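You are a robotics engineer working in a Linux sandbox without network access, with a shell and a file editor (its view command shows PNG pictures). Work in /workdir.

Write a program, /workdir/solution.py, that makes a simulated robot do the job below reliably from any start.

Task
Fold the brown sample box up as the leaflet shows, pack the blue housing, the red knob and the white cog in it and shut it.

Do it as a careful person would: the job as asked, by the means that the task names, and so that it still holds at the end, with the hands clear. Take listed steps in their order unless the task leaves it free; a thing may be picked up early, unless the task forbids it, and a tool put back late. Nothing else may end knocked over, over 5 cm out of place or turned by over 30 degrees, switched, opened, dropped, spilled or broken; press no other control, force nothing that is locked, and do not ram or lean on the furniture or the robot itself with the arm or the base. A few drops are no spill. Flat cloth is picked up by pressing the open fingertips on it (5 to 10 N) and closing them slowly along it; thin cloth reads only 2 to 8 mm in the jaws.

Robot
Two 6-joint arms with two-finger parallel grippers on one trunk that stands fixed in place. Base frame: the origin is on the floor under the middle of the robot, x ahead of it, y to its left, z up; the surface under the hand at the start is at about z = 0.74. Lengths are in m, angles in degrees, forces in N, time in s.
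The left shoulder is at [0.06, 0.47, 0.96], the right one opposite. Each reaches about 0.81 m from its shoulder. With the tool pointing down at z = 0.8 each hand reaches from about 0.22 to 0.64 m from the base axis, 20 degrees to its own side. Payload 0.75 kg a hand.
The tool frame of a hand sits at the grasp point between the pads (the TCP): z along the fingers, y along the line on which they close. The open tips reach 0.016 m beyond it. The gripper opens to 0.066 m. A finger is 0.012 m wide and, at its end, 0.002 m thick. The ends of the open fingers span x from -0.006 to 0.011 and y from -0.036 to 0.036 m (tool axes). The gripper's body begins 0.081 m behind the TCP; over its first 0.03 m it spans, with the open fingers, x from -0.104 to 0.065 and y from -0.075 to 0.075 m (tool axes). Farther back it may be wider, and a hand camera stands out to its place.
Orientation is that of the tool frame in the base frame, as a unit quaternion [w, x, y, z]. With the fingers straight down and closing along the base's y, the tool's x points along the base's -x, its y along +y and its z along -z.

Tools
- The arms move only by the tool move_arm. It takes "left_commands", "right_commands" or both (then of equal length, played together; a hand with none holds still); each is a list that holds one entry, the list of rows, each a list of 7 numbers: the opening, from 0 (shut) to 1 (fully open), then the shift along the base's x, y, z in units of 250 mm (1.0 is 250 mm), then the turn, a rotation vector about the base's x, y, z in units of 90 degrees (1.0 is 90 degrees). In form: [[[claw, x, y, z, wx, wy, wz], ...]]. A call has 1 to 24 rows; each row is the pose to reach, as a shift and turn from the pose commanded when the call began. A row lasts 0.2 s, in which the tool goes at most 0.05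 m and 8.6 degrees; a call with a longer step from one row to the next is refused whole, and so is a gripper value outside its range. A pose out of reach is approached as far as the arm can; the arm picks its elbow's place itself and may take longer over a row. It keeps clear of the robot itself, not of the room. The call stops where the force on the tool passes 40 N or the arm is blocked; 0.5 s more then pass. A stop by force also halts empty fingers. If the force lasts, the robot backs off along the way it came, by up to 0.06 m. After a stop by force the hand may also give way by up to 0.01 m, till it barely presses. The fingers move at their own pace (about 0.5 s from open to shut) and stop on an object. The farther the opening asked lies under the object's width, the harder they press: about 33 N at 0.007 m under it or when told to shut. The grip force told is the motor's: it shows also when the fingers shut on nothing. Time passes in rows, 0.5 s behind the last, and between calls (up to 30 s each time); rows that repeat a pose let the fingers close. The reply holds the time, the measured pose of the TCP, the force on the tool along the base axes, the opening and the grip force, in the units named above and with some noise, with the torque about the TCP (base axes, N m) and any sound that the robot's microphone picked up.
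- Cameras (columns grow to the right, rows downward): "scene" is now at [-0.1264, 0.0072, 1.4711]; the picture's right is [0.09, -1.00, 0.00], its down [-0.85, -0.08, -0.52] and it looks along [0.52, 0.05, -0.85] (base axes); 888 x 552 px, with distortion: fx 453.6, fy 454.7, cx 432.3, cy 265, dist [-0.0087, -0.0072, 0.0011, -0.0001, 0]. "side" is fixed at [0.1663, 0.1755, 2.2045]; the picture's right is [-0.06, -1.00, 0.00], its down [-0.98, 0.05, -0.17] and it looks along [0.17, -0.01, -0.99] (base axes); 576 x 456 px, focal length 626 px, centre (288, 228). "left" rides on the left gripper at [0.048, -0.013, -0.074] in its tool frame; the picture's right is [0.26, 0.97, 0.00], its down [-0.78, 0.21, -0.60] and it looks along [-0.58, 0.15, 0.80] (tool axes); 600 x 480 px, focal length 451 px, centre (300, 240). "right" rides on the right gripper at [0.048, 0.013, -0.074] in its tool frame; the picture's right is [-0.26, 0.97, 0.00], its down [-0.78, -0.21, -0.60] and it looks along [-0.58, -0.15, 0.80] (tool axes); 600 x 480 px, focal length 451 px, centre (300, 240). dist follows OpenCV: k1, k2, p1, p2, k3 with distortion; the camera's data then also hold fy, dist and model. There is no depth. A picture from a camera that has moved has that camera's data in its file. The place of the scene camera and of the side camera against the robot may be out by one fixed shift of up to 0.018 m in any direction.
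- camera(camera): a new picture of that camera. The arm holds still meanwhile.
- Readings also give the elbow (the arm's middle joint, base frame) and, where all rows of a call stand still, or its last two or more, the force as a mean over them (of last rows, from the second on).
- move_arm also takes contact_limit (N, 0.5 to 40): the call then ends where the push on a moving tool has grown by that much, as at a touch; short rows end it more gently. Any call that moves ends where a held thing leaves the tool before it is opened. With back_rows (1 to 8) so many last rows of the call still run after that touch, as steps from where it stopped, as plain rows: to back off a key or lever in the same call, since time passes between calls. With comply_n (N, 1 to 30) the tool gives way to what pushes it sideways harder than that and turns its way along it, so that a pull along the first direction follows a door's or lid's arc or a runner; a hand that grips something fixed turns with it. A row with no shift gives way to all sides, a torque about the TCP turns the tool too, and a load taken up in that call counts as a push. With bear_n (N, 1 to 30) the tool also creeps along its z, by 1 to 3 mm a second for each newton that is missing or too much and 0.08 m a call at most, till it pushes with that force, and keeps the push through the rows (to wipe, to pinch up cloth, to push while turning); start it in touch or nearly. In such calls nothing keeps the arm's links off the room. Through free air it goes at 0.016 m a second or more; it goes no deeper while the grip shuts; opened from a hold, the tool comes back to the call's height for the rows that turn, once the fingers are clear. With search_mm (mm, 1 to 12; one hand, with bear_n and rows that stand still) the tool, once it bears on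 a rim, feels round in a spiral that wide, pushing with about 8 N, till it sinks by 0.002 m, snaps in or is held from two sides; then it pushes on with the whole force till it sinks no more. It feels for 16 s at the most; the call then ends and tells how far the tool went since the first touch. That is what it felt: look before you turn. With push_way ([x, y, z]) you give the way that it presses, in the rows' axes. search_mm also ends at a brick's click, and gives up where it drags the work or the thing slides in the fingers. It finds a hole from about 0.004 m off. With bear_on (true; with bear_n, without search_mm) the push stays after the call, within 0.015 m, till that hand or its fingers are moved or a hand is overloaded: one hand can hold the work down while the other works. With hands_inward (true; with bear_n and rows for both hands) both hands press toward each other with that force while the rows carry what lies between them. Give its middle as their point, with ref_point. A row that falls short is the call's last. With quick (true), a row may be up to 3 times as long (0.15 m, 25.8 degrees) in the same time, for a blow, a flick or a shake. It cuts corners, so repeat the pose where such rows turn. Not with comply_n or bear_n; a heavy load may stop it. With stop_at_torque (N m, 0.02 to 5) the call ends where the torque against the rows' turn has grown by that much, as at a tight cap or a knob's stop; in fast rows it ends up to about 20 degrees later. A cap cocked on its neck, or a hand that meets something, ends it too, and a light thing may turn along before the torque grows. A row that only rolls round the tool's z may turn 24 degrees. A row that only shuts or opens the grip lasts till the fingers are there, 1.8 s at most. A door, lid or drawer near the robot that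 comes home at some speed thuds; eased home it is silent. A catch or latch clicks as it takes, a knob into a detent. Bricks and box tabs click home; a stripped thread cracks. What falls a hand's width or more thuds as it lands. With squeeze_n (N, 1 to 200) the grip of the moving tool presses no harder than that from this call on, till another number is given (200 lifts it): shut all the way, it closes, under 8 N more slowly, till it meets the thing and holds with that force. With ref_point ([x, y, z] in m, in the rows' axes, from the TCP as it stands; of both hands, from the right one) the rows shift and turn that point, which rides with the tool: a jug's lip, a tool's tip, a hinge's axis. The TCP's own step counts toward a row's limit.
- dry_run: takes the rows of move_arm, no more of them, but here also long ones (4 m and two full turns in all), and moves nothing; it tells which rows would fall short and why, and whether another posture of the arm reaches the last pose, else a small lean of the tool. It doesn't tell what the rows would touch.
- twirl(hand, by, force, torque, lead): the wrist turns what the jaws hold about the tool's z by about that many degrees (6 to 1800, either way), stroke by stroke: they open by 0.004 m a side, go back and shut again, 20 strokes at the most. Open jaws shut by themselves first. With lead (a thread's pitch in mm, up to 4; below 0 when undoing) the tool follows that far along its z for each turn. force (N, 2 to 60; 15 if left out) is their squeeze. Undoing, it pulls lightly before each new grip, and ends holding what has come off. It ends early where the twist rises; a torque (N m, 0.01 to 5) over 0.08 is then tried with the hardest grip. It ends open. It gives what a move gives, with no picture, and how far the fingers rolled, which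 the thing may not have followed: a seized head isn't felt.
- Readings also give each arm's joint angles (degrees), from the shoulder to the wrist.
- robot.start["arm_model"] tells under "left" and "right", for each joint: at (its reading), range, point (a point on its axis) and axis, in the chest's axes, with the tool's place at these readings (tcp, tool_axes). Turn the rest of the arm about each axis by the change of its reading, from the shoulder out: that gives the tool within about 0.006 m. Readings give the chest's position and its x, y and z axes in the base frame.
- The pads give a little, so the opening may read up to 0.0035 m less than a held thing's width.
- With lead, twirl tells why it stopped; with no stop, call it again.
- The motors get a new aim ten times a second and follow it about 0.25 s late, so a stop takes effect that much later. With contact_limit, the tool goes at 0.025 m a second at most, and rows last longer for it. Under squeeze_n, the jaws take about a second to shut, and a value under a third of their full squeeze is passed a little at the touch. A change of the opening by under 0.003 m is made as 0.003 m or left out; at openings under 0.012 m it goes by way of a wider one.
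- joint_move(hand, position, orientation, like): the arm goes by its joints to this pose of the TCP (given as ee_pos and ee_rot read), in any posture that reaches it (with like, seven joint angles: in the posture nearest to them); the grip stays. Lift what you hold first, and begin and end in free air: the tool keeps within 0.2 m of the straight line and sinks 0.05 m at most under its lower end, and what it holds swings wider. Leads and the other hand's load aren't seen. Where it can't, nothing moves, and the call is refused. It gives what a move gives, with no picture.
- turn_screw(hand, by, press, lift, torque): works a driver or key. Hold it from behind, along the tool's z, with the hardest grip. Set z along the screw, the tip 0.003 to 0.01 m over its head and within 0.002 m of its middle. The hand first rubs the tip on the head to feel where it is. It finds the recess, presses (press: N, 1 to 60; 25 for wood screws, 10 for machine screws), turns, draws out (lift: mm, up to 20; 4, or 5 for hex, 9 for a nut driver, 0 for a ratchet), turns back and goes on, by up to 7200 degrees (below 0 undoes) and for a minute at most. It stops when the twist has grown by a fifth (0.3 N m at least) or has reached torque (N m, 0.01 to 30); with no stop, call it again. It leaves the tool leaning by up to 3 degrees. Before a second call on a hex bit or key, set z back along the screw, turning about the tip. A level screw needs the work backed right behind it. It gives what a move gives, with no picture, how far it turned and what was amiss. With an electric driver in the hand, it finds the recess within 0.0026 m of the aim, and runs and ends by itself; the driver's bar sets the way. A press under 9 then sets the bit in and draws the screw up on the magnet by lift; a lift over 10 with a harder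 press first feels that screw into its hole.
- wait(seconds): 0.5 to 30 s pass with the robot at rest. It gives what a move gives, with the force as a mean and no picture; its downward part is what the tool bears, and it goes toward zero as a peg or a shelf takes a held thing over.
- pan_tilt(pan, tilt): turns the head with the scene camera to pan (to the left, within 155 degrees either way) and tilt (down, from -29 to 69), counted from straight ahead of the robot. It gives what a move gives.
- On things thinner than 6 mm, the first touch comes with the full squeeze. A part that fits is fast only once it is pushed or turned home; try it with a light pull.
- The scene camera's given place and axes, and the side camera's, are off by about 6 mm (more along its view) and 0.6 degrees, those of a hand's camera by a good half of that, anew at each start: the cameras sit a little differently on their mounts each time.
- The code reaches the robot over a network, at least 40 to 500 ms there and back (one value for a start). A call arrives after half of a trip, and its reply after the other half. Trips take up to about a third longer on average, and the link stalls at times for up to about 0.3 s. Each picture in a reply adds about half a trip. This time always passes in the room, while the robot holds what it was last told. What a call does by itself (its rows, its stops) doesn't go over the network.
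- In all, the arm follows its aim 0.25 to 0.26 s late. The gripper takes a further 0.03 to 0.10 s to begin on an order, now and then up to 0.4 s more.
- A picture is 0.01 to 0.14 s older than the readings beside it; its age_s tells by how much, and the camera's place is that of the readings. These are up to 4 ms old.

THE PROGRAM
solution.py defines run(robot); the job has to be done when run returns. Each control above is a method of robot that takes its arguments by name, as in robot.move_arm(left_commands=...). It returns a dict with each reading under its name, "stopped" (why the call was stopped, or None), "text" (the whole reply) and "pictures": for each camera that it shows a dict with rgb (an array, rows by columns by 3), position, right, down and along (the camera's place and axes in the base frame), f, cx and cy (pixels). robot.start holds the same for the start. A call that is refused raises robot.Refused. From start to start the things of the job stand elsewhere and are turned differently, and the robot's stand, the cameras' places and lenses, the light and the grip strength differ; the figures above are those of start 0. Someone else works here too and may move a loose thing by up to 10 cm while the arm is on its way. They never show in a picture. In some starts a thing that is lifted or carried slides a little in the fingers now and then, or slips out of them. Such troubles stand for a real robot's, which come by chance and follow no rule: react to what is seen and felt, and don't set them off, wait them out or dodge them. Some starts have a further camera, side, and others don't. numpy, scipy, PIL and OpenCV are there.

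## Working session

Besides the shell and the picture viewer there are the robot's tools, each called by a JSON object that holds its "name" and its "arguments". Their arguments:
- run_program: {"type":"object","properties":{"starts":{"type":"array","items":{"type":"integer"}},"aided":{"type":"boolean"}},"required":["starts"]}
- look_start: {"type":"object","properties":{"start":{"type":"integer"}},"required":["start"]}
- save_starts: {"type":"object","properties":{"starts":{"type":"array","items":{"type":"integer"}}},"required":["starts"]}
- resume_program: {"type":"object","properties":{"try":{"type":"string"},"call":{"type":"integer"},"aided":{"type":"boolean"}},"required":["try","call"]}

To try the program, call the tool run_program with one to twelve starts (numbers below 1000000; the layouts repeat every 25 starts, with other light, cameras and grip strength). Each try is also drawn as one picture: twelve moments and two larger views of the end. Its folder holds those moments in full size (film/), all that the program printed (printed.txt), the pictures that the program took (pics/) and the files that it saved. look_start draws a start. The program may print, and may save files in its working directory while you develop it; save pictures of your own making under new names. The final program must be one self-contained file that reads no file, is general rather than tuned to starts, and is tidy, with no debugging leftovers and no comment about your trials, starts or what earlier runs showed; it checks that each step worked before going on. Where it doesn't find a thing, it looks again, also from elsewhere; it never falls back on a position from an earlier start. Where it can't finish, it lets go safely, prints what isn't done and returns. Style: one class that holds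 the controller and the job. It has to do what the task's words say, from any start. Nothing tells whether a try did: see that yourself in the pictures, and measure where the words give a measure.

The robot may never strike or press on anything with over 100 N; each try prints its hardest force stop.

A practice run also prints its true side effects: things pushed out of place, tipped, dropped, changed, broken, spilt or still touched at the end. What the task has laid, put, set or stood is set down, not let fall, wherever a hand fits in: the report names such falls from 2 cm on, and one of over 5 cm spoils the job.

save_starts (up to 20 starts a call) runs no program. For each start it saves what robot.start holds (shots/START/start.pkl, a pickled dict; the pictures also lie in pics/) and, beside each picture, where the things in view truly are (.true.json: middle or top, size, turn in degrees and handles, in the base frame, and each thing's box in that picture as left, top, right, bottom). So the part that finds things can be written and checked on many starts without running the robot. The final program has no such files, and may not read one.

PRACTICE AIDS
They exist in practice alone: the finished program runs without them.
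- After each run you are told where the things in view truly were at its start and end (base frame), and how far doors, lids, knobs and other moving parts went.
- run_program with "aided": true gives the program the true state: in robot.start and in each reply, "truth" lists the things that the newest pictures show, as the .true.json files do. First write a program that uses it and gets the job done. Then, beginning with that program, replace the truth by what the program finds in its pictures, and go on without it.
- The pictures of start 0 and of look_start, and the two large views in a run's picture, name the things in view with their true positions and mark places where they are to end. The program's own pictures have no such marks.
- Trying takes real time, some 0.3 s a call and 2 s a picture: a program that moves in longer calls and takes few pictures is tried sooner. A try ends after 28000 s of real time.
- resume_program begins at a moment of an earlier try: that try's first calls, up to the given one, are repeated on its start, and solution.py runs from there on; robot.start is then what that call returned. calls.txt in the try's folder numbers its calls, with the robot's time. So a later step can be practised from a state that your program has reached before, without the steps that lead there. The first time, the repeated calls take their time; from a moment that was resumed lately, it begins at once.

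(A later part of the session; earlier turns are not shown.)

```bash
cd /workdir && cat src/e_skill.py
```

```text
    # ------------------------------------------------------------ skills

    def approach(self, hand, p, R, opening, height=0.04):
        """Hovers over a pose and corrects arm and box by the hand's camera."""
        self.travel(hand, p + UP * height, R, opening)
        self.settle(hand)
        self.loosen(POSE, [0.002, 0.002, 0.01])
        if not self.look(self.picture(hand)):
            raise RuntimeError('the box is not as it was seen')

    def holding(self, o):
        point = on_panel(self.x, o.panel, o.u, o.v, 1.5)
        R = aim(self.heading(o.hand, point) + o.turn, o.lean, o.roll)
        return tip_at(point, R), R

    def plan_hold(self, hand, states, others, spots, limit):
        """The best way for a hand to pin the box at one of some spots, clear of the other hand's work."""
        def keys(o):
            o.panel, o.u, o.v, _ = spots[o.spot]
            p, R = self.holding(o)
            return [(p, R, 0, x) for x in states] + [(p + UP * 0.04, R, 0, self.x)]

        return self.choose(keys, lambda o: spots[o.spot][3] + abs(o.turn) / 200 + abs(o.lean - 25) / 100
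                           + abs(o.roll) / 400 + 9 * (o.lean * abs(o.roll) > 2400),
                           others, 0.002, limit, hand=[hand], spot=range(len(spots)),
                           turn=(0, 20, -20, 40, -40, 60, -60), lean=(15, 25, 35, 45), roll=(0, 45, -45, 90, -90))

    def plan(self, keys, dislike, spots, push=NONE, **choices):
        """The best way for one hand to do some work with a push, and for the other to pin the box meanwhile."""
        ways = [self.choose(keys, dislike, hand=[hand], side=[side], **choices) for hand in HANDS for side in (1, -1)]
        best, least = None, np.inf
        for o in sorted(ways, key=lambda o: o.cost):
            if o.cost > least - 0.3:
                break
            arm, work = self.arms[o.hand], keys(o)
            joints = [inverse(arm, p, R) for p, R, *_ in work] * bool(push.any())
            sent = [(*forward(arm, q + yielding(arm, q, push)), OPEN) for q in joints]
            hold = self.plan_hold(OTHER[o.hand], [key[3] for key in work], self.balls(o.hand, work + sent), spots(o),
                                  least - o.cost)
            if hold:
                best, least = (o, hold), o.cost + hold.cost
        return best

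    def spots(self, panel, us, vs, near):
        """Places to pin a panel at, each with a dislike that grows with its distance from a point of the blank."""
        return [(panel, u, v, np.hypot(u - near[0], v - near[1]) / 125) for u in us for v in vs]

    def press(self, hand, p, R, force):
        self.arms[hand].at = np.array([0, 0, TIP])
        self.go(hand, p + UP * self.touch_down(hand, p, R), push=-UP * force, hold=1)

    def hold_down(self, o, force=14):
        """Pins the box to the table with shut fingers."""
        hand = o.hand
        self.park(OTHER[hand])
        self.approach(hand, *self.holding(o), 0)
        self.press(hand, *self.holding(o), force)
        self.arms[hand].way[:] = 0
        self.go(hand)

    def let_go(self, hand):
        self.move(hand, [(None, None, None, NONE), (self.arms[hand].p + UP * 0.05,)], step=0.02)

    def at_edge(self, o, name, shape, tilt, back=0.0, deep=1.0):
        """The pose and the push with which one open finger bears on a flap's edge or, past upright, on its face."""
        x = bent(self.x, shape)
        c, way, normal, axis = crease(x, name, o.along)
        out = np.cross(UP, axis)
        slope = (np.arctan2(way[2], way @ out) / RAD + 90) % 360 - 90
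        R, down = across(out, axis, o.side, o.lean, tilt), -rot(axis * tilt * RAD) @ UP
        edge = c + way * FLAPS[name].length * MM + normal * CARD / 2
        depth = np.interp(slope - tilt, [36, 58, 72, 90, 150], [0.006, 0.014, 0.02, 0.02, 0.014]) * deep
        if slope <= 90 + tilt:
            point = edge + down * min(depth, (edge[2] - TABLE) / -down[2])
            push = np.cross(axis, down) * -np.interp(slope - tilt, [35, 60, 90], [10, 6, 3])
        else:
            point, push = edge - way * depth, -normal * np.interp(slope, [90, 155], [3, 9])
        if back:
            point = point + out * (back + max((edge - point) @ out, 0))
        return tip_at(point + UP * o.floor, R, o.side * OPEN / 2), R, OPEN, push, x

    def plan_edge(self, name, pose, shapes, force, **choices):
        flap = FLAPS[name]
        edges = {along: crease(bent(self.x, {name: 0}), name, along) for along in flap.spots}
        overhang = {along: (c + way * flap.length * MM)[0] < self.table.front + 0.01 for along, (c, way, *_) in edges.items()}

        def keys(o):
            poses = [pose(o, shape) for shape in shapes[::-3]] + [pose(o, shapes[0], 0.01)]
            return [(p, R, width, x) for p, R, width, _, x in poses]

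        def dislike(o):
            return (abs(abs(o.lean) - 10) / 40 + flap.spots.index(o.along) / 20 + 6 * overhang[o.along]
                    + sum(values.index(getattr(o, key)) / 4 for key, values in choices.items()))

        def spots(o):
            (panel, us, vs), axis = flap.hold, np.abs(PANELS[name][3])
            return [(panel, u, v, np.linalg.norm((np.array([u, v]) - PANELS[name][2]) * axis[::-1]) / 200
                     + ((axis @ [u, v] - o.along) * force / 550) ** 2) for u in us for v in vs]

        return self.plan(keys, dislike, spots, -edges[flap.spots[0]][1] * force, along=flap.spots, floor=[0.0],
                         lean=(0, 8, -8, 15, -15, 25, -25, 35, -35), **choices)

    def reach_edge(self, name, pose, shapes, force, **choices):
        """Pins the box with one hand and brings a finger of the other to a flap's edge."""
        o, hold = self.plan_edge(name, pose, shapes, force, **choices)
        hand, arm = o.hand, self.arms[o.hand]
        self.hold_down(hold, 20 if force > 10 else 17)
        self.approach(hand, *pose(o, shapes[0], 0.01)[:3])
        p, R = pose(o, shapes[0], 0.01)[:2]
        arm.at, height = np.array([0, o.side * OPEN / 2, TIP]), p[2] - tip_at(UP * TABLE, R, o.side * OPEN / 2)[2]
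        if height < 0.02:
            o.floor = self.touch_down(hand, p - UP * height, R)
        else:
            self.go(hand, p, R, step=0.02, hold=1)
            self.settle(hand)
        return o

    def prise(self, name, shapes, force):
        """Bends a flat flap off the table: a finger presses so hard on its edge that friction lifts it."""
        def pose(o, shape, back=0.0):
            return self.at_edge(o, name, shape, o.ramp, back, 0)

        o = self.reach_edge(name, pose, shapes, force, ramp=(-12, -7))
        hand, inward = o.hand, np.cross(crease(self.x, name, 0)[3], UP)
        self.expected = {crease: (0, angle * 0.4, angle + 6) for crease, angle in shapes[-1].items()}
        self.prised[name] += 1
        self.go(OTHER[hand], push=-UP * 20 - inward * force / 3)
        self.move(hand, [(*pose(o, shapes[0], 0.01)[:3], inward * 5 - UP * 4), pose(o, shapes[0])[:3]], step=0.003, hold=2)
        self.note('at edge')
        self.move(hand, [(None, None, None, inward * force * share - UP * 4) for share in (0.5, 0.75, 1)], hold=1)
        self.note('pressed')
        self.move(hand, [(*pose(o, shape)[:3], inward * force + UP) for shape in shapes], hold=1)
        self.note('prised')
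        self.move(hand, [(None, None, None, NONE), pose(o, shapes[-1], 0.012)[:3]])
        self.withdraw(hand)

    def sweep(self, name, shapes, dwell, strength=1.0, ramps=(-14, -7), tilts=(0,)):
        """Carries a raised flap's edge through some shapes with one finger."""
        def pose(o, shape, back=0.0, force=strength):
            tilt = np.interp(sum(shape.values()), [28, 70], [o.ramp, o.tilt])
            p, R, width, push, x = self.at_edge(o, name, shape, tilt, back)
            return p, R, width, push * force, x

        o = self.reach_edge(name, pose, shapes, 7, ramp=ramps, tilt=tilts)
        self.expected = {crease: (0, max(set_angle(angle), self.angle(crease)), max(angle * 0.8, 45))
                         for crease, angle in shapes[-1].items()}
        if FLAPS[name] is SIDE:
            self.expected.update({ear: (-45, -36, -8) for ear in EARS if PANELS[ear][0] == name and self.angle(ear) < 5})
        self.go(o.hand, *pose(o, shapes[0], force=0)[:4], step=0.004)
        self.swept[name] += 1
        done = [shape for shape in shapes if sum(shape.values()) < 142]
        self.move(o.hand, [pose(o, shape)[:4] for shape in done], hold=1)
        for shape in self.path([name], [shapes[-1][name]], start=[done[-1][name]], step=4)[1:] * (len(done) < len(shapes)):
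            if np.linalg.norm(self.arms[o.hand].force) > 30:
                break
            done.append(shape)
            self.go(o.hand, *pose(o, shape)[:4], hold=1)
        self.dwell(dwell)
        back = [shape for shape in done[::-1] if sum(shape.values()) > 0.45 * sum(shapes[-1].values())]
        self.move(o.hand, [pose(o, shape, force=0)[:4] for shape in back] + [pose(o, back[-1], 0.012, 0)[:4]])
        self.withdraw(o.hand)

    def withdraw(self, hand):
        self.rise(hand, 0.06)
        self.park(hand)
        self.let_go(OTHER[hand])

    def dwell(self, seconds):
        """Keeps a fold pressed, so that its crease sets."""
        while seconds > 0:
            self.read(self.robot.wait(seconds=float(np.clip(seconds, 0.5, 30))))
            seconds -= 30

    def path(self, names, *stages, start=None, step=7):
        """Shapes that lead from the present angles of some creases through stages, in small steps."""
        stages, shapes = np.array([start or [self.angle(name) for name in names], *stages], float), []
        for a, b in zip(stages, stages[1:]):
            shapes += list(np.linspace(a, b, int(np.abs(b - a).sum() / step) + 2)[bool(shapes):])
        return [dict(zip(names, shape)) for shape in shapes]

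    def fold_ear(self, name, goal=148, dwell=6):
        """Gathers an ear between the jaws, takes it by its faces and turns it about its crease."""
        side, splayed = PANELS[name][0], self.angle(name) < 10
        angles = np.linspace(max(self.angle(name), 15), goal, 20)

        def pose(o, angle, wide=False):
            x = bent(self.x, {name: angle, side: np.interp(angle, [20, 80], [self.angle(side), 92])})
            c, way, normal, _ = crease(x, name, -110 if 'left' in name else 110)
            slant = np.tan(o.lean * RAD)
            R = frame(-crease(x, side, 0)[1] - way * slant, normal * o.side)
            point = c + way * (0.042 - 0.017 * slant) + (normal * 0.024 - way * 0.02) * (wide and splayed)
            return point - R[:, 2] * TIP, R, OPEN if wide else 0.004, x

        def keys(o):
            return [pose(o, angle) for angle in angles[::-3]] + [pose(o, angles[0], True)]

        spots = self.spots('base', (-40, 0, 40), np.array([0, 30, 60, 108]) * -np.sign(PANELS[name][2][1]), (0, 0))
        o, hold = self.plan(keys, lambda o: abs(o.lean) / 40, lambda o: spots, lean=(0, 10, -10, 20, -20, 30))
        hand = o.hand
        self.hold_down(hold, 15)
        self.approach(hand, *pose(o, angles[0], True)[:3], 0.06)
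        self.go(hand, *pose(o, angles[0], True)[:2], step=0.02, hold=1)
        self.settle(hand)
        self.expected = {name: (min(self.angle(name), 0) - 5, self.angle(name), 60)}
        self.go(hand, *pose(o, angles[0])[:2], 0.012, step=0.006)
        self.clamp(hand, 25, name)
        self.expected = {name: (-45, 85, 100)}
        self.move(hand, [pose(o, angle)[:2] for angle in angles[1:]], hold=1)
        self.dwell(dwell)
        self.move(hand, [pose(o, angle)[:2] for angle in angles[::-1] if angle > 84])
        self.go(hand, opening=0.024, hold=2)
        self.withdraw(hand)

    def clamp(self, hand, force, name):
        self.go(hand, opening=0, hold=5, squeeze_n=force)
        self.note('clamped')
        if self.arms[hand].width < 0.8 * MM:
            raise RuntimeError(f'the {name} was not caught')

    def raise_front(self):
        _, top, inner = [self.angle(name) for name in FRONT]
        shapes = self.path(FRONT, (15, top + 5, inner + 5), (92, top + 7, inner + 7))
        self.sweep('inner wall', shapes, 4, 0.4, (-45, -35), (-45, -35, -25))

    def roll_front(self):
        """With one finger behind the front wall and one on the inner wall, rolls the wall over and clicks it home."""
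        wall, top = self.angle('front wall'), self.angle('wall top', 'inner wall')
        stages = between([(wall - 8, top - 5, 40, -58), (62, max(top, 40), 42, -58), (68, max(top, 70), 42, -52),
                          (70, max(top, 92), 42, -38), (80, 100, 42, -26), (90, 110, 42, -10), (90, 135, 41, 5),
                          (90, 152, 41, 12)], 2)
        pinches = (90, 162, 41, 8), (90, 172, 40, 2), (90, 180, 39, -3), (90, 180, 41, 3), (90, 180, 43, 8), (90, 180, 44, 13)

        def pose(o, stage):
            wall, top, radius, tilt = stage
            x = bent(self.x, dict(zip(FRONT, (wall, min(top * 0.65, 90), top - min(top * 0.65, 90)))))
            c, way, normal, axis = crease(x, 'inner wall', o.along)
            tip, R = c + way * radius * MM + normal * CARD / 2, across(np.cross(UP, axis), axis, o.side, o.lean, tilt)
            c, way, normal, _ = crease(x, 'front wall', o.along)
            corner, closing = c + way * 0.053 + normal * CARD / 2 - tip, R[:, 1] * o.side
            width = min(max(corner @ closing, corner @ normal / max(closing @ normal, 0.1)), OPEN)
            return tip_at(tip, R, -o.side * width / 2), R, width, x

        def keys(o):
            return [pose(o, stage) for stage in stages[::3]]

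        o, hold = self.plan(keys, lambda o: abs(o.along) / 100 + abs(o.lean) / 30,
                            lambda o: self.spots('base', (-30, 0, 30), (10, 35, 55), (0, 10)), along=(0, 15, -15),
                            lean=(0, 10, -10, 20, -20))
        hand = o.hand
        self.hold_down(hold)
        p, R, width, _ = pose(o, stages[0])
        self.approach(hand, p - R[:, 2] * 0.03, R, width, 0)
        self.go(hand, *pose(o, stages[0])[:3], step=0.02, hold=1)
        self.settle(hand)
        self.expected, self.clicked = dict(zip(FRONT, ((40, 80, 90), (0, 56, 90), (0, 35, 100)))), False
        self.move(hand, [(*pose(o, stage)[:3], -UP * np.interp(stage[1], [100, 130], [0, 3])) for stage in stages],
                  step=0.008, turn=5, hold=1)
        self.note('roll')
        for stage in pinches:
            self.go(hand, *pose(o, stage)[:2], 0, NONE, turn=3, hold=3, squeeze_n=200)
            self.note('pinch')
            if self.clicked and stage[1] == 180:
                self.expected = {}
                self.assume(LOCKED, 0.01)
                break
        self.go(hand, opening=0.03, hold=3)
        self.withdraw(hand)

    def leaflet_gap(self, pose):
        """How far the box would be from the leaflet's foot in some poses."""
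        foot, facing, half = self.leaflet
        rim = on_edges(panel_frames(np.r_[NONE, self.x[ANGLES]]))[::4] @ PLANE
        rim = (placed(pose[..., None, :], rim) - foot @ PLANE) / (facing @ PLANE)
< truncated lines 275-343 >
...      self.settle(hand)
        self.clamp(hand, 15, o.wall)
        self.move(hand, [pose(o, share)[:2] for share in np.linspace(0, o.share, 9)[1:]], step=0.012, turn=3, hold=1)
        self.x[POSE] = self.on_way(goal, o.share)
        self.go(hand, opening=0.04, hold=2)
        self.rise(hand, 0.06)

    def grip_front(self, hand, work):
        """Clamps the front wall from the side, clear of the lid's way and of the other hand."""
        def pose(o, back=0.0):
            c, _, normal, axis = crease(self.x, 'front wall', o.along)
            R = across(normal, axis, o.side, o.lean, 0)
            return tip_at(c - normal * 0.0034 + UP * o.height, R) - R[:, 2] * back, R

        def keys(o):
            return ([(*pose(o), 0.01, key[3]) for key in work]
                    + [(*pose(o, back), 0.022, work[-1][3]) for back in (0, 0.03, 0.07)])

        o = self.choose(keys, lambda o: abs(o.along) / 300 + abs(o.lean) / 100 + o.height * 20, self.balls(OTHER[hand], work),
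                        hand=[hand], along=(-55, -45, -30, 30, 45, 55), side=(1, -1), height=(0.024, 0.032),
                        lean=(30, -30, 40, -40, 48, -48, 55, -55))
        self.approach(hand, *pose(o, 0.06), 0.04, 0)
        self.go(hand, *pose(o), step=0.02, hold=1)
        self.settle(hand)
        self.clamp(hand, 25, 'front wall')

    def back_off(self, hand, opening, distance, park=True):
        arm = self.arms[hand]
        self.go(hand, opening=opening, hold=2)
        self.go(hand, arm.p - arm.R[:, 2] * distance, push=NONE, step=0.025)
        if park:
            self.park(hand)

    def raise_lid(self):
        """Takes the lid by its flap and bends it up far enough for a finger to get under it."""
        start, flap = np.array([self.angle('back wall'), self.angle('lid')]), self.angle('lid flap')

        def pose(o, t):
            wall, lid = start + ((o.goal, 14) - start) * t
            x = bent(self.x, {'back wall': wall, 'lid': lid, 'lid flap': flap - 14 * t})
            c, way, _, axis = crease(x, 'lid flap', o.along)
            R = across(np.cross(UP, axis), axis, o.side, o.lean, wall + lid + flap - 14 * t - 90)
            return tip_at(c + way * 0.02, R), R, 0.004, x

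        def keys(o):
            return [pose(o, t) for t in (0, 0.5, 1)]

        o = self.choose(keys, lambda o: abs(o.along) / 100 + abs(o.lean) / 40 + (56 - o.goal) / 6, hand=HANDS,
                        along=(0, 25, -25), side=(1, -1), lean=(0, 15, -15, 30, -30), goal=(56, 50, 44))
        hand = o.hand
        self.park(hand)
        self.grip_front(OTHER[hand], keys(o))
        p, R = pose(o, 0)[:2]
        self.approach(hand, p - R[:, 2] * 0.05, R, 0.03, 0)
        self.go(hand, *pose(o, 0)[:2], step=0.02, hold=1)
        self.settle(hand)
        self.clamp(hand, 15, 'lid flap')
        self.expected = {'back wall': (0, set_angle(o.goal - 5), 42), 'lid': (-6, 0, 12)}
        self.move(hand, [pose(o, t)[:2] for t in np.linspace(0, 1, 13)[1:]], hold=1)
        self.dwell(5)
        self.move(hand, [pose(o, t)[:2] for t in np.linspace(1, 0.4, 7)[1:]])
        self.x = pose(o, 0.4)[3]
        self.back_off(hand, 0.03, 0.05)
        self.back_off(OTHER[hand], 0.022, 0.08)
        self.x = bent(self.x, {'lid flap': flap})

    def pin_front(self, hand, work):
        """Presses both open fingertips on the front wall's top from before it, clear of the lid's way."""
        def pose(o):
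            R = aim(self.x[2] / RAD + 90, o.lean)
            return tip_at(on_panel(self.x, 'base', 0, -71, 53.5), R), R

        o = self.choose(lambda o: [(*pose(o), 0.05, key[3]) for key in work], lambda o: abs(o.lean - 55) / 40,
                        self.balls(OTHER[hand], work), hand=[hand], lean=(45, 50, 55, 60))
        self.approach(hand, *pose(o), 0.05, 0.03)
        self.press(hand, *pose(o), 12)
        self.note('pinned')

    def on_lid(self, o, stage):
        """The pose in which shut fingertips bear on the lid from behind, or at a radius below zero on the back wall."""
        wall, lid, radius, lean = stage
        x = bent(self.x, {'back wall': wall, 'lid': lid})
        c, way, normal, _ = crease(bent(x, {'lid': lid * (radius > 0)}), 'lid', 0)
        R = aim(self.x[2] / RAD - 90 + o.turn, lean, o.roll)
        return c + way * radius * MM + normal * 0.004 - R[:, 2] * TIP, R, 0, x

    def swing_lid(self, shut):
        """One hand holds the front wall while the other pushes the lid up from behind: upright, or on over the box."""
        wall, lid = self.angle('back wall'), self.angle('lid')
        if wall + lid < 16:
            return self.raise_lid()
        if lid < 30:
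            route = [(wall - 3, lid - 5, 130, 55), (40, 14, 135, 55), (70, 18, 130, 55), (90, 22, 125, 50)]
            route = route[:1] + [(a, max(b, lid + 4), *rest) for a, b, *rest in route[1:] if a > wall + 5]
            route += [(90, 46, 122, 45)] * shut
        else:
            route = [(wall - 5, lid, -5, 55), (91, lid, -9, 55), (91, lid, -1, 55), (90, lid + 6, 30, 50)]
        stages = between(route + [(90, 66, 112, 40)] * shut, 3)
        o = self.choose(lambda o: [self.on_lid(o, stage) for stage in stages[::3]],
                        lambda o: abs(o.turn) / 40 + abs(o.roll) / 200, hand=HANDS, turn=(0, 15, -15, 30, -30),
                        roll=(0, 45, -45, 90, -90))
        hand, holder = o.hand, OTHER[o.hand]
        self.park(hand)
        (self.pin_front if shut else self.grip_front)(holder, [self.on_lid(o, stage) for stage in stages[::3]])
        self.expected = {'back wall': (0, 50, 90), 'lid': (0, 40 if shut else 6, 90)}
        p, R = self.on_lid(o, stages[0])[:2]
        self.travel(hand, p + rot_z(self.x[2]) @ [0, 0.06, 0], R, 0)
        self.settle(hand)
        self.go(hand, p, step=0.02, hold=1)
        self.move(hand, [self.on_lid(o, stage)[:2] for stage in stages[1:]], step=0.016, hold=1)
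        self.note('lid')
        if shut:
            self.assume({'back wall': 90}, 1.5)
            self.assume({'lid': 64, 'lid flap': self.angle('lid flap')}, 5)
            self.go(holder, push=NONE)
            self.go(holder, self.arms[holder].p + rot_z(self.x[2]) @ [0, -0.01, 0.007], step=0.004)
            self.back_off(holder, 0.05, 0.06, False)
            self.tuck_flap(holder)
        else:
            self.dwell(5)
            self.move(hand, [self.on_lid(o, stage)[:2] for stage in stages[:0:-1] if stage[0] > 35], step=0.02)
            self.x = bent(self.x, {'back wall': 50, 'lid': 6})
            self.back_off(hand, 0, 0.04)
            self.back_off(holder, 0.022, 0.08)

    def tuck_flap(self, hand):
        """Takes the lid over, one finger on it and one on its flap, and tucks that in while the other hand backs the box."""
        backer, ahead, rest, lid = OTHER[hand], self.x[2] / RAD - 90, self.angle('lid flap'), self.angle('lid')

        def straddle(o, lid, flap, radius, width=0.052, lift=0.0):
            x = bent(self.x, {'back wall': 90, 'lid': lid, 'lid flap': flap})
            c, way, normal, axis = crease(x, 'lid flap', 0)
            _, along, top, _ = crease(x, 'lid', 0)
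            tip = c + way * radius * MM + normal * CARD / 2
            depth = (c - tip) @ top + CARD / 2
            R = rot(axis * (np.arcsin(depth / width) + lift * RAD)) @ frame(-top, -along * o.side)
            return tip_at(tip, R, -o.side * width / 2), R, width, x

        def pressing(o, lid):
            x = bent(self.x, {'back wall': 90, 'lid': lid, 'lid flap': 92})
            R = aim(ahead, 3, 90 * -o.side)
            return tip_at(on_panel(x, 'lid', 0, 240, -1.5), R, o.side * OPEN / 2), R, OPEN, x

        def backing(o, back=0.0):
            R = aim(ahead, o.lean, o.roll)
            return on_panel(self.x, 'base', 0, 85 + back, 41) - R @ [0.001, 0, TIP], R, 0, self.x

        o = self.choose(lambda o: [straddle(o, lid, rest, 26, lift=35), straddle(o, 78, 101, 26), pressing(o, 90)],
                        lambda o: 0, hand=[hand], side=(1, -1))
        b = self.choose(lambda b: [backing(b)], lambda b: abs(b.lean - 55) / 40, self.balls(hand, [pressing(o, 90)]),
                        hand=[backer], lean=(45, 55, 65), roll=(90, -90, 0))
        self.loosen(POSE, [0.003, 0.003, 0.02])
        self.approach(hand, on_panel(self.x, 'base', 0, -175, 80), straddle(o, 78, 101, 26)[1], 0.052, 0)
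        p, R, width, _ = straddle(o, self.angle('lid'), self.angle('lid flap'), 26, lift=35)
        self.approach(hand, p - R[:, 2] * 0.03, R, width, 0)
        rest, lid = self.angle('lid flap'), self.angle('back wall', 'lid') - 90
        p, R = straddle(o, lid, rest, 26, lift=35)[:2]
        self.go(hand, p + UP * 0.007, R, step=0.015, hold=1)
        self.settle(hand)
        self.go(hand, *straddle(o, lid + 2, rest + 5, 26, lift=30)[:3], step=0.004, hold=1)
        self.rise(backer, 0.03, step=0.01)
        self.approach(backer, *backing(b, 30)[:3], 0)
        self.go(backer, *backing(b, 8)[:3], step=0.012, hold=1)
        self.settle(backer)
        self.go(backer, *backing(b)[:3], step=0.004, hold=1)
        self.note('backed')
        self.go(hand, *straddle(o, lid + 2, rest + 5, 26)[:3], hold=1)

        def tuck(*stages):
            for lid, flap, radius in stages:
                p, R, _, x = straddle(o, lid, flap, radius)
                push = -crease(x, 'lid flap', 0)[2] * np.interp(flap, [rest, 100], [0, 5.5])
                self.go(hand, p, R, None, push, step=0.005, hold=1)
                self.go(backer, push=-push * [0.8, 0.8, 0])
                self.note('tuck')

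        tuck((67, 80, 28), (67, 95, 30))
        for more in 0, 7, 14:
            tuck((68, 110 + more, 31), (74, 108 + more, 31), (79, 102 + more, 25))
            if self.pose(hand)[0][2] < self.arms[hand].p[2] + 0.0055:
                break
        tuck((83, 94, 17), (86, 90, 10))
        self.go(backer, push=NONE)
        self.go(hand, *pressing(o, 87)[:3], -UP * 2, step=0.005, hold=2)
        self.note('eased')
        self.go(hand, *pressing(o, 90)[:3], -UP * 5, step=0.005, hold=2)
        self.x = bent(pressing(o, 90)[3], {'lid flap': 88})
        self.expected = {'back wall': (41, 50, 90), 'lid': (23, 50, 96), 'lid flap': (28, 55, 95)}
        self.dwell(5)
        self.let_go(hand)
        self.note('free')
        self.back_off(backer, 0, 0.04)
        self.park(hand)

    def transfer(self, name, spots):
        """Picks an item up and sets it down on the best of some spots, carrying it as low as can be."""
        item, oblong = self.items.pop(name), name == 'housing'

        def pose(o, spot=None, height=ITEMS[name].grip):
            point = np.r_[item.centre[:2], self.floor(item.centre)] if spot is None else spot
            ahead = self.heading(o.hand, point)
            if spot is None and oblong:
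                ahead += (item.yaw / RAD - ahead + 90) % 180 - 90
            R = aim(ahead + (o.turn if spot is None else o.spin), o.lean)
            p = point - R[:, 2] * 0.007
            p[2] = tip_at(point + UP * height, R)[2]
            return p, R

        o = self.choose(lambda o: [(*pose(o), OPEN, self.x), (*pose(o, spots[o.spot]), ITEMS[name].width + 0.01, self.x)],
                        lambda o: o.spot / 10 + abs(o.turn) / 200 + abs(o.spin) / 200 + abs(o.lean) / 40, hand=HANDS,
                        spot=range(len(spots)), turn=(0, 180) if oblong else (0, 30, -30, 60, -60, 90, -90),
                        spin=(0, 20, -20, 40, -40, 65, -65, 90, -90), lean=(0, 10, -10, 20, -20, 30, 40))
        hand, arm, planned = o.hand, self.arms[o.hand], item
        self.items[name], (p, R) = item, pose(o)
        self.park(OTHER[hand])
        self.travel(hand, p + R @ [0.025, 0, -0.065], R, OPEN)
        self.settle(hand)
        picture = self.picture(hand)
        item, eye = self.sight_item(name, picture), self.viewpoint(picture)[0]
        if not item or np.linalg.norm(item.centre - planned.centre) > 0.03:
            raise RuntimeError(f'the {name} is not where it was seen')
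        p, R = min((pose(SimpleNamespace(**{**vars(o), 'turn': o.turn + turn}), None, 0) for turn in (0, 180)),
                   key=lambda grasp: np.linalg.norm(rotvec(grasp[1] @ R.T)))
        self.go(hand, p - R[:, 2] * 0.035, R, step=0.02, hold=1)
        self.settle(hand)
        floor = self.feel_floor(hand, p)
        if floor > 0.009:
            raise RuntimeError(f'a finger came down on the {name}')
        p, parallax = p + UP * (floor + ITEMS[name].grip), (item.centre - eye) / (item.centre - eye)[2] - UP
        self.move(hand, [(p, None, None, NONE), (p + parallax * np.clip(floor, -0.005, 0.003),)], hold=1)
        self.go(hand, opening=0, hold=5, squeeze_n=20)
        self.note('gripped')
        if arm.width < 0.01:
            raise RuntimeError(f'the {name} was not caught')
        self.held = hand, arm.p, arm.R
        del self.items[name]
        p, R = pose(o, spots[o.spot])
        self.carry(hand, item, spots[o.spot], p, R)
        item.centre = spots[o.spot] + UP * 0.01
        self.items[name] = item
        self.set_down(hand, p)
        self.sight_item(name, self.picture(hand))

    def carry(self, hand, item, spot, p1, R1):
        arm, start = self.arms[hand], np.r_[item.centre[:2], self.floor(item.centre)]
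        ring = np.array([[np.cos(a), np.sin(a), 0, 0] for a in np.arange(10) * np.pi / 5] + [[0] * 4]) * item.radius
        route, heights, swing = [], [], rotvec(R1 @ arm.R.T)
        for t in np.linspace(0, 1, int(np.linalg.norm(p1 - arm.p) / 0.015) + 3):
            p, R = arm.p + (p1 - arm.p) * t, rot(swing * t) @ arm.R
            balls = np.vstack([hand_balls(arm, p, R, arm.width), ring + [*(start + (spot - start) * t), 0]])
            route.append((p, R))
            tight = [h for h in np.arange(0.008, 0.26, 0.006) if card_gap(panel_frames(self.x), balls + [0, 0, h, 0]).min() < 0.01]
            free = [h for h in np.arange(0.014, 0.12, 0.006) if self.room(balls + [0, 0, h, 0]).min() > 0.008]
            heights.append(max(max(tight, default=0) + 0.006, min(free, default=0.06)))
        heights = [max(heights[max(0, i - 1):i + 2]) for i in range(len(heights))]
        self.move(hand, [(p + UP * h, R) for (p, R), h in zip(route, heights)], step=0.025, hold=1, loose=False)
        self.settle(hand)
        self.go(hand, p1 + UP * 0.008, step=0.012, hold=1, loose=False)
        if arm.width < 0.01:
            raise RuntimeError('the item slipped from the fingers')

    def set_down(self, hand, p):
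        self.go(hand, p + UP * (self.feel_floor(hand, p) + MM), push=NONE, hold=1)
        self.note('set down')
        self.go(hand, opening=min(OPEN, self.arms[hand].width + 0.01), hold=2)
        self.held = None
        self.rise(hand, 0.07, step=0.025)

    def floor(self, point):
        """The height of what lies under a point: the table, or the box's bottom."""
        return TABLE + CARD * (card_gap(panel_frames(self.x), np.array([[*point[:2], TABLE, 0]]))[0] < MM)
```

```bash
cd /workdir && cat src/f_job.py src/dev.py build.py
```

```text
    # ------------------------------------------------------------ the job

    def station(self, x, y, margin):
        """A pose for the box square to the robot: near x, y, but a margin behind the table's edge and off the leaflet."""
        way = 1 if np.cos(self.x[2]) > 0 else -1
        pose = np.array([max(x, self.table.front + margin), y * way, np.pi / 2 * (1 - way)])
        pose[0] -= max(0.016 - self.leaflet_gap(pose), 0)
        return pose

    def make_room(self, goal):
        """Moves the items that lie in the box's way to a goal to places that it never comes near; tells if any was."""
        def gap(poses, centre, radius):
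            balls = np.array([[*point[:2], TABLE, radius] for point in centre])
            return np.min([card_gap(panel_frames(np.r_[pose, self.x[ANGLES]]), balls) for pose in poses], axis=0)

        way = [self.on_way(goal, share) for share in np.linspace(0, 1, 9)]
        later, moved = way + [self.station(*station) for station in STATIONS.values()], False
        for name in ITEMS:
            if name not in self.items:
                self.search(name)
            item = self.items[name]
            if self.inside(name) or gap(way, [item.centre], item.radius)[0] > 0.025:
                continue
            spots = np.array(list(product(np.arange(self.table.front + 0.06, 0.53, 0.03),
                                          np.arange(max(self.table.right + 0.05, -0.48), 0.5, 0.03), [TABLE])))
            others = np.array([[*other.centre, other.radius] for other in self.items.values() if other is not item])
            balls = np.c_[spots + UP * 0.05, np.full(len(spots), item.radius)]
            spare = np.minimum.reduce([gap(later, spots, item.radius), ball_gap(balls, others) - 0.025, self.room(balls) + 0.03])
            effort = np.linalg.norm(spots - item.centre, axis=1) + 1.5 * np.abs(spots[:, 0] - 0.4) + over((0.045 - spare) * 40)
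            self.transfer(name, spots[np.argsort(effort)[:6]])
            self.survey()
            moved = True
        return moved

    def effort(self, name):
        """How hard a side is to fold where the blank lies."""
        rim = on_edges(panel_frames(bent(self.x, {name: 45})))
        cramped = self.room(np.insert(rim[rim[:, 2] > TABLE + 0.02], 3, 0, axis=1)).min() < 0.005
        plans = self.plan_edge(name, lambda o, shape, back=0.0: self.at_edge(o, name, shape, 0, back), self.path([name], [153]), 7)
        return (20 * cramped - 2 * self.raised(name) + self.prised[name] / 3 + 0.6 * self.nearer(name)
                + sum(o.cost for o in plans))

    def square_up(self):
        """Nudges the flat blank until both arms can work well on one of its sides."""
        while self.nudges < 9:
            self.make_room(self.x[POSE])
            goal = self.station(*STATIONS['flat'])
            off = np.abs(np.r_[goal[:2] - self.x[:2], wrap(goal[2] - self.x[2])])
            if (off < [0.09, 0.05, 15 * RAD]).all() or min(map(self.effort, SIDES)) < 2.8:
                return
            o = self.plan_nudge(goal)
            self.nudges += 1
            if not self.make_room(pushed(self.x[POSE], o.point, o.way, o.length)):
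                self.nudge(o)
                self.survey()

    def bring(self, station):
        """Slides the box to where the arms can do the next step."""
        for _ in range(5):
            goal = self.station(*STATIONS[station])
            self.make_room(goal)
            if (np.abs(goal[:2] - self.x[:2]) < [0.011, 0.018]).all() and abs(wrap(goal[2] - self.x[2])) < 6 * RAD:
                return
            self.slide_box([name for name in SIDES if self.angle(name) > 60], goal)
            self.survey()

    def raised(self, name):
        """Whether a flap's edge is far enough off the table for a finger to get a hold on it."""
        c, way, _, _ = crease(self.x, name, 0)
        return c[2] + way[2] * FLAPS[name].length * MM > TABLE + CARD / 2 + 0.004

    def lift(self, name, creases, angles, force):
        if not self.raised(name):
            self.prise(name, self.path(creases, angles), force * min(1 + 0.15 * self.prised[name], 1.4))
            self.survey()
        return self.raised(name)

    def fold_flap(self, name, goal, dwell, **options):
        if self.lift(name, [name], [29], 18):
            self.sweep(name, self.path([name], [goal]), dwell, **options)
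            if name in SIDES + WINGS:
                self.survey()
                self.inspect(name)

    def nearer(self, name):
        return crease(self.x, name, 0)[0][0] < self.x[0]

    def upright(self, name):
        """Whether a side or a wing stands well enough; after two folds a little less will do."""
        return self.angle(name) > (84 if name in SIDES else 89) - 7 * (self.swept[name] > 1)

    def fold_side(self):
        names = [name for name in SIDES if not self.upright(name)]
        name = max(names, key=self.angle)
        if max(map(self.angle, SIDES)) < 60:
            self.square_up()
            name = min(names, key=self.effort)
        elif self.angle(name) < 60:
            self.bring('near side' if self.nearer(name) else 'far side')
        self.fold_flap(name, 163, 6)

    def fold_front(self):
        if self.angle('front wall') > 38:
            self.roll_front()
        elif self.lift('inner wall', FRONT, (10, 7, 22), 14):
            self.raise_front()

    def pack(self, name):
        self.search(name)
        self.transfer(name, [on_panel(self.x, 'base', *ITEMS[name].place, 1.5)])
        self.stowed.add(name)

    def packed(self, name):
        return self.inside(name) and (name in self.stowed or self.troubles > 3)

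    def inside(self, name):
        item = self.items.get(name)
        if item is None or self.angle(*FRONT) < 250:
            return False
        u, v, _ = (item.centre - on_panel(self.x, 'base', 0, 0)) @ rot_z(self.x[2])
        return abs(u) < 0.08 and abs(v) < 0.07

    def steps(self):
        """The steps of the job: what each does, where, how it is done and how it is known to be done."""
        def bent_to(angle, *names):
            return lambda: self.angle(*names) > angle

        steps = [('find the box', None, self.prepare, lambda: self.prepared),
                 ('fold one side', None, self.fold_side, lambda: any(map(self.upright, SIDES))),
                 ('fold the other side', None, self.fold_side, lambda: all(map(self.upright, SIDES)))]
        steps += [(f'fold the {name}', 'front', partial(self.fold_ear, name), bent_to(72, name)) for name in EARS]
        steps += [('lock the front wall', 'front', self.fold_front, bent_to(250, *FRONT))]
        wings = [(f'fold the {name}', 'wings', partial(self.fold_flap, name, 155, 6), partial(self.upright, name))
                 for name in WINGS]
        flap = ('fold the lid flap', 'wings', partial(self.fold_flap, 'lid flap', 108, 4, tilts=(-15, 0, -25)),
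                bent_to(36, 'lid flap'))
        steps += [*wings, flap, *wings]
        steps += [('raise the back wall', 'lid', partial(self.swing_lid, False), bent_to(38, 'back wall', 'lid'))]
        steps += [(f'pack the {name}', 'lid', partial(self.pack, name), partial(self.packed, name)) for name in ITEMS]
        return steps + [('shut the lid', 'lid', partial(self.swing_lid, True), bent_to(168, 'back wall', 'lid'))]

    def prepare(self):
        self.read(self.robot.pan_tilt(pan=0, tilt=55))
        self.map_table(self.survey())
        for hand in HANDS:
            self.calibrate(hand)
            self.park(hand)
        self.map_table(self.survey())
        self.prepared = True

    def recover(self):
        """Puts back what is held, lets go of the box and takes the hands away."""
        if self.held and self.arms[self.held[0]].width > 0.01:
            hand, p, R = self.held
            here = self.arms[hand].p
            high = max(here[2], TABLE + 0.09)
            self.move(hand, [(np.r_[here[:2], high], None, 0), (np.r_[p[:2], high], R), (p + UP * 0.008,)], step=0.02, hold=1)
            self.set_down(hand, p)
        self.held = None
        for hand, arm in sorted(self.arms.items(), key=lambda entry: entry[1].width < 0.8 * MM):
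            if not arm.parked:
                self.go(hand, arm.p + UP * 0.002, push=NONE)
                self.go(hand, opening=min(arm.width + 0.015 * (arm.width > 0.8 * MM), OPEN), hold=2)
                self.go(hand, arm.p - arm.R[:, 2] * 0.03 + UP * 0.03, step=0.015)
        for hand in HANDS:
            self.park(hand)

    def achieve(self, station, work, done):
        """Works on a step, and looks at the outcome, until it is done or there have been too many tries."""
        self.troubles, upset = 0, False
        for _ in range(8):
            try:
                if upset:
                    self.recover()
                    self.survey()
                    upset = False
                if not done():
                    if station:
                        self.bring(station)
                    work()
                    self.survey()
                if done():
                    return True
            except (RuntimeError, self.robot.Refused) as trouble:
                print(f'Trying again: {trouble}.')
                self.note('TROUBLE')
                self.troubles, upset = self.troubles + 1, True
        return False

    def run(self):
        todo = self.steps()
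        while todo and self.achieve(*todo[0][1:]):
            self.mark(todo[0][0])
            todo.pop(0)
        try:
            self.recover()
        except (RuntimeError, self.robot.Refused) as trouble:
            print(f'The hands could not be taken away: {trouble}.')
        print('Not done: ' + ', '.join(dict.fromkeys(step[0] for step in todo)) + '.' if todo else 'The box is folded, packed and shut.')


def run(robot):
    BoxPacker(robot).run()

import pickle, base64, time, traceback
np.set_printoptions(suppress=True,linewidth=200,precision=2)
SH={'left front ear':'lfe','right front ear':'rfe','left back ear':'lbe','right back ear':'rbe','left side':'ls','right side':'rs','front wall':'fw','wall top':'wt','inner wall':'iw','back wall':'bw','lid':'lid','left lid wing':'lw','right lid wing':'rw','lid flap':'fl'}
FULL={'housing':'blue housing','knob':'red knob','cog':'white cog'}
def say(*a): open('notes.txt','a').write(' '.join(map(str,a))+'\n')
class Tap:
    def __init__(s,r,job): s.r,s.job,s.start,s.Refused=r,job,r.start,r.Refused
    def __getattr__(s,n):
        def f(**kw):
            r=getattr(s.r,n)(**kw); s.job.tap(n,r); return r
        return f
class Stop(Exception): pass
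class Dev(BoxPacker):
    def __init__(s,robot,state=None):
        s.T={}; s.calls=0; s.log=[]; s.shown={}; s.step=0; s.wrong=0; s.tap('start',robot.start); s.calls=0
        if state: s.__dict__.update(dict(nudges=0,troubles=0,prepared=True,located=True,stowed=set(),swept=dict.fromkeys(FLAPS,0))|pickle.loads(base64.b64decode(state))); s.robot=Tap(robot,s); s.log=[]
        else: BoxPacker.__init__(s,Tap(robot,s))
    def tap(s,n,r):
        s.calls+=1
        if r.get('stopped') and n!='start': say('   STOP',n,r['stopped'][:90])
        for t in r.get('truth') or []: s.T[t['name']]=t
        for l in r.get('text','').split('\n'):
            if any(k in l for k in('click','thud','sound','crack')) and n!='start': say('   SOUND',l[:150])
        s.log.append({k:v for k,v in r.items() if k!='pictures'}|{'call':s.calls,'cams':{c:{k:v for k,v in p.items() if k!='rgb'} for c,p in r.get('pictures',{}).items()},'T':dict(s.T),
          'state':pickle.dumps({k:v for k,v in s.__dict__.items() if k in('x','spread','arms','items','leaflet','table','expected')}) if n=='camera' else None})
    def true_x(s):
        x=np.zeros(17); b=s.T.get('brown sample box')
        if b: x[:3]=[*b['centre'][:2],b['yaw']*RAD]
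        for n,t in s.T.items():
            if 'now' in t and n[17:] in INDEX: x[slot(n[17:])]=t['now']*RAD
        return x
    def errs(s):
        d=s.x[SHAPE]-s.true_x()
        return f"err {d[0]*1e3:.0f},{d[1]*1e3:.0f},{wrap(d[2])/RAD:.1f} "+' '.join(f'{SH[n]}{d[slot(n)]/RAD:+.0f}' for n in NAMES[1:] if abs(d[slot(n)])>4*RAD)+f' w{s.wrong:.2f}'
    def note(s,tag=''):
        if tag=='TROUBLE': tag+=' '+re.sub(r'the force on the tool passed its limit at|the (left|right) hand was stopped in| hand','',str(sys.exc_info()[1]))[:70].split('(the read')[0]+' <'+' '.join(f.name for f in traceback.extract_tb(sys.exc_info()[2])[2:] if f.name not in('move','w'))+'>'
        b=s.T.get('brown sample box'); x=s.true_x() if b else s.x; out=[]
        for n in NAMES[1:]:
            a=x[slot(n)]/RAD
            if abs(a-s.shown.get(n,0))>1.5: out.append(f'{SH[n]}={a:.0f}'); s.shown[n]=a
        hs=[f"{h[0]}:e{','.join(f'{v:.0f}' for v in (s.pose(h)[0]-a.p)*1e3+.01)} F{','.join(f'{v:.0f}' for v in a.force+.01)} w{a.width*1e3:.0f}" for h,a in s.arms.items() if not a.parked]
        say(f"[{s.calls}] {tag}",*hs,*out,f"@{x[0]*1e3:.0f},{x[1]*1e3:.0f},{x[2]/RAD:.0f}"+(f" t{b['tilt']}" if b and b['tilt'] else ''),s.errs() if b and tag in('survey','look') else '')
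    def move(s,hand,waypoints,**k):
        if sys._getframe(1).f_code.co_name not in TRACE or len(waypoints)<4: return BoxPacker.move(s,hand,waypoints,**k)
        n=len(waypoints); st=max(1,n//8); cuts=[*range(0,n,st),n]
        if 'tail' in TRACE:
            if not k.get('hold'): return BoxPacker.move(s,hand,waypoints,**k)
            cuts=[0,*range(max(n-4,1),n+1)]
        for i,j in zip(cuts,cuts[1:]): BoxPacker.move(s,hand,waypoints[i:j],**k); s.note(f'.{j}')
    def dwell(s,t):
        s.note('peak'); BoxPacker.dwell(s,t)
    def look(s,p,*a,**k):
        ok=BoxPacker.look(s,p,*a,**k)
        if p['camera'] in HANDS and (not ok or s.wrong>.08 or VERBOSE): s.note('look')
        return ok
    def sight_item(s,n,p):
        it=BoxPacker.sight_item(s,n,p); t=s.T.get(FULL[n])
        if t and (not it or np.linalg.norm((it.centre-t['centre'])[:2])>.012): say('   item',n,p['camera'],it and ((it.centre-t['centre'])[:2]*1e3).round(),np.array(t['centre']))
        return it
    def tell(s,o): return ' '.join(f'{k[:4]}={v:.3g}' if not isinstance(v,str) else v for k,v in o.__dict__.items() if k not in('floor','spot','point','way'))
    def choose(s,*a,**k):
        o=BoxPacker.choose(s,*a,**k)
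        if o and sys._getframe(1).f_code.co_name not in('plan_hold','plan','<listcomp>') and (VERBOSE or o.cost>2.5): say('   ',sys._getframe(1).f_code.co_name,s.tell(o))
        return o
    def plan(s,*a,**k):
        o,h=BoxPacker.plan(s,*a,**k)
        if sys._getframe(2).f_code.co_name!='effort' and (VERBOSE or o.cost+h.cost>4): say('   ',sys._getframe(2).f_code.co_name,s.tell(o),'|',s.tell(h))
        return o,h
    def steps(s): return BoxPacker.steps(s)[s.step:]
    def achieve(s,station,work,done):
        n=[0]
        def w():
            n[0]+=1
            if n[0]>TRIES: raise Stop('tries')
            work()
        return BoxPacker.achieve(s,station,w,done)
    def mark(s,tag):
        s.step+=1; say(f'== {s.step} [{s.calls}] {tag}'); pickle.dump({k:v for k,v in s.__dict__.items() if k not in('robot','log')},open(f'state_{s.step}.pkl','wb'))
        if s.step>=TO: raise Stop('end')
import sys
def print(*a): say('PRINT',*a) if not str(a[0]).startswith('Trying') else 0
def run(robot):
    j=Dev(robot,STATE)
    try: j.run()
    except Stop as e: print('stop',e,'step',j.step)
    except Exception as e: print(repr(e)[:300],[(f.name,f.lineno) for f in traceback.extract_tb(e.__traceback__)][-4:]); j.note('fail')
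    pickle.dump(j.log,open('log.pkl','wb'))
import sys,base64,glob,pickle,re,os
"""build.py final | TO [run FROM]   (run like 063_start4; steps are numbered, 1=prepared ... 16=shut)"""
src=''.join(open(f).read() for f in sorted(glob.glob('src/[a-f]_*.py')))
if sys.argv[1]=='final':
    open('solution.py','w').write(''.join(l for l in src.splitlines(True) if not re.search(r'self\.(note|mark)\(|# dev',l))); sys.exit()
state=None
if len(sys.argv)>3:
    f=glob.glob(f'runs/{sys.argv[2]}*/state_{sys.argv[3]}.pkl')[0]; raw=open(f,'rb').read(); state=base64.b64encode(raw).decode()
    print(f,'call',pickle.loads(raw)['calls'])
open('solution.py','w').write(src+open('src/dev.py').read()+f'\nSTATE={state!r}\nVERBOSE={bool(os.environ.get("V"))}\nTRACE={os.environ.get("TRACE","").split()}\nTO={sys.argv[1]}\nTRIES={os.environ.get("TRIES",4)}\n')
```

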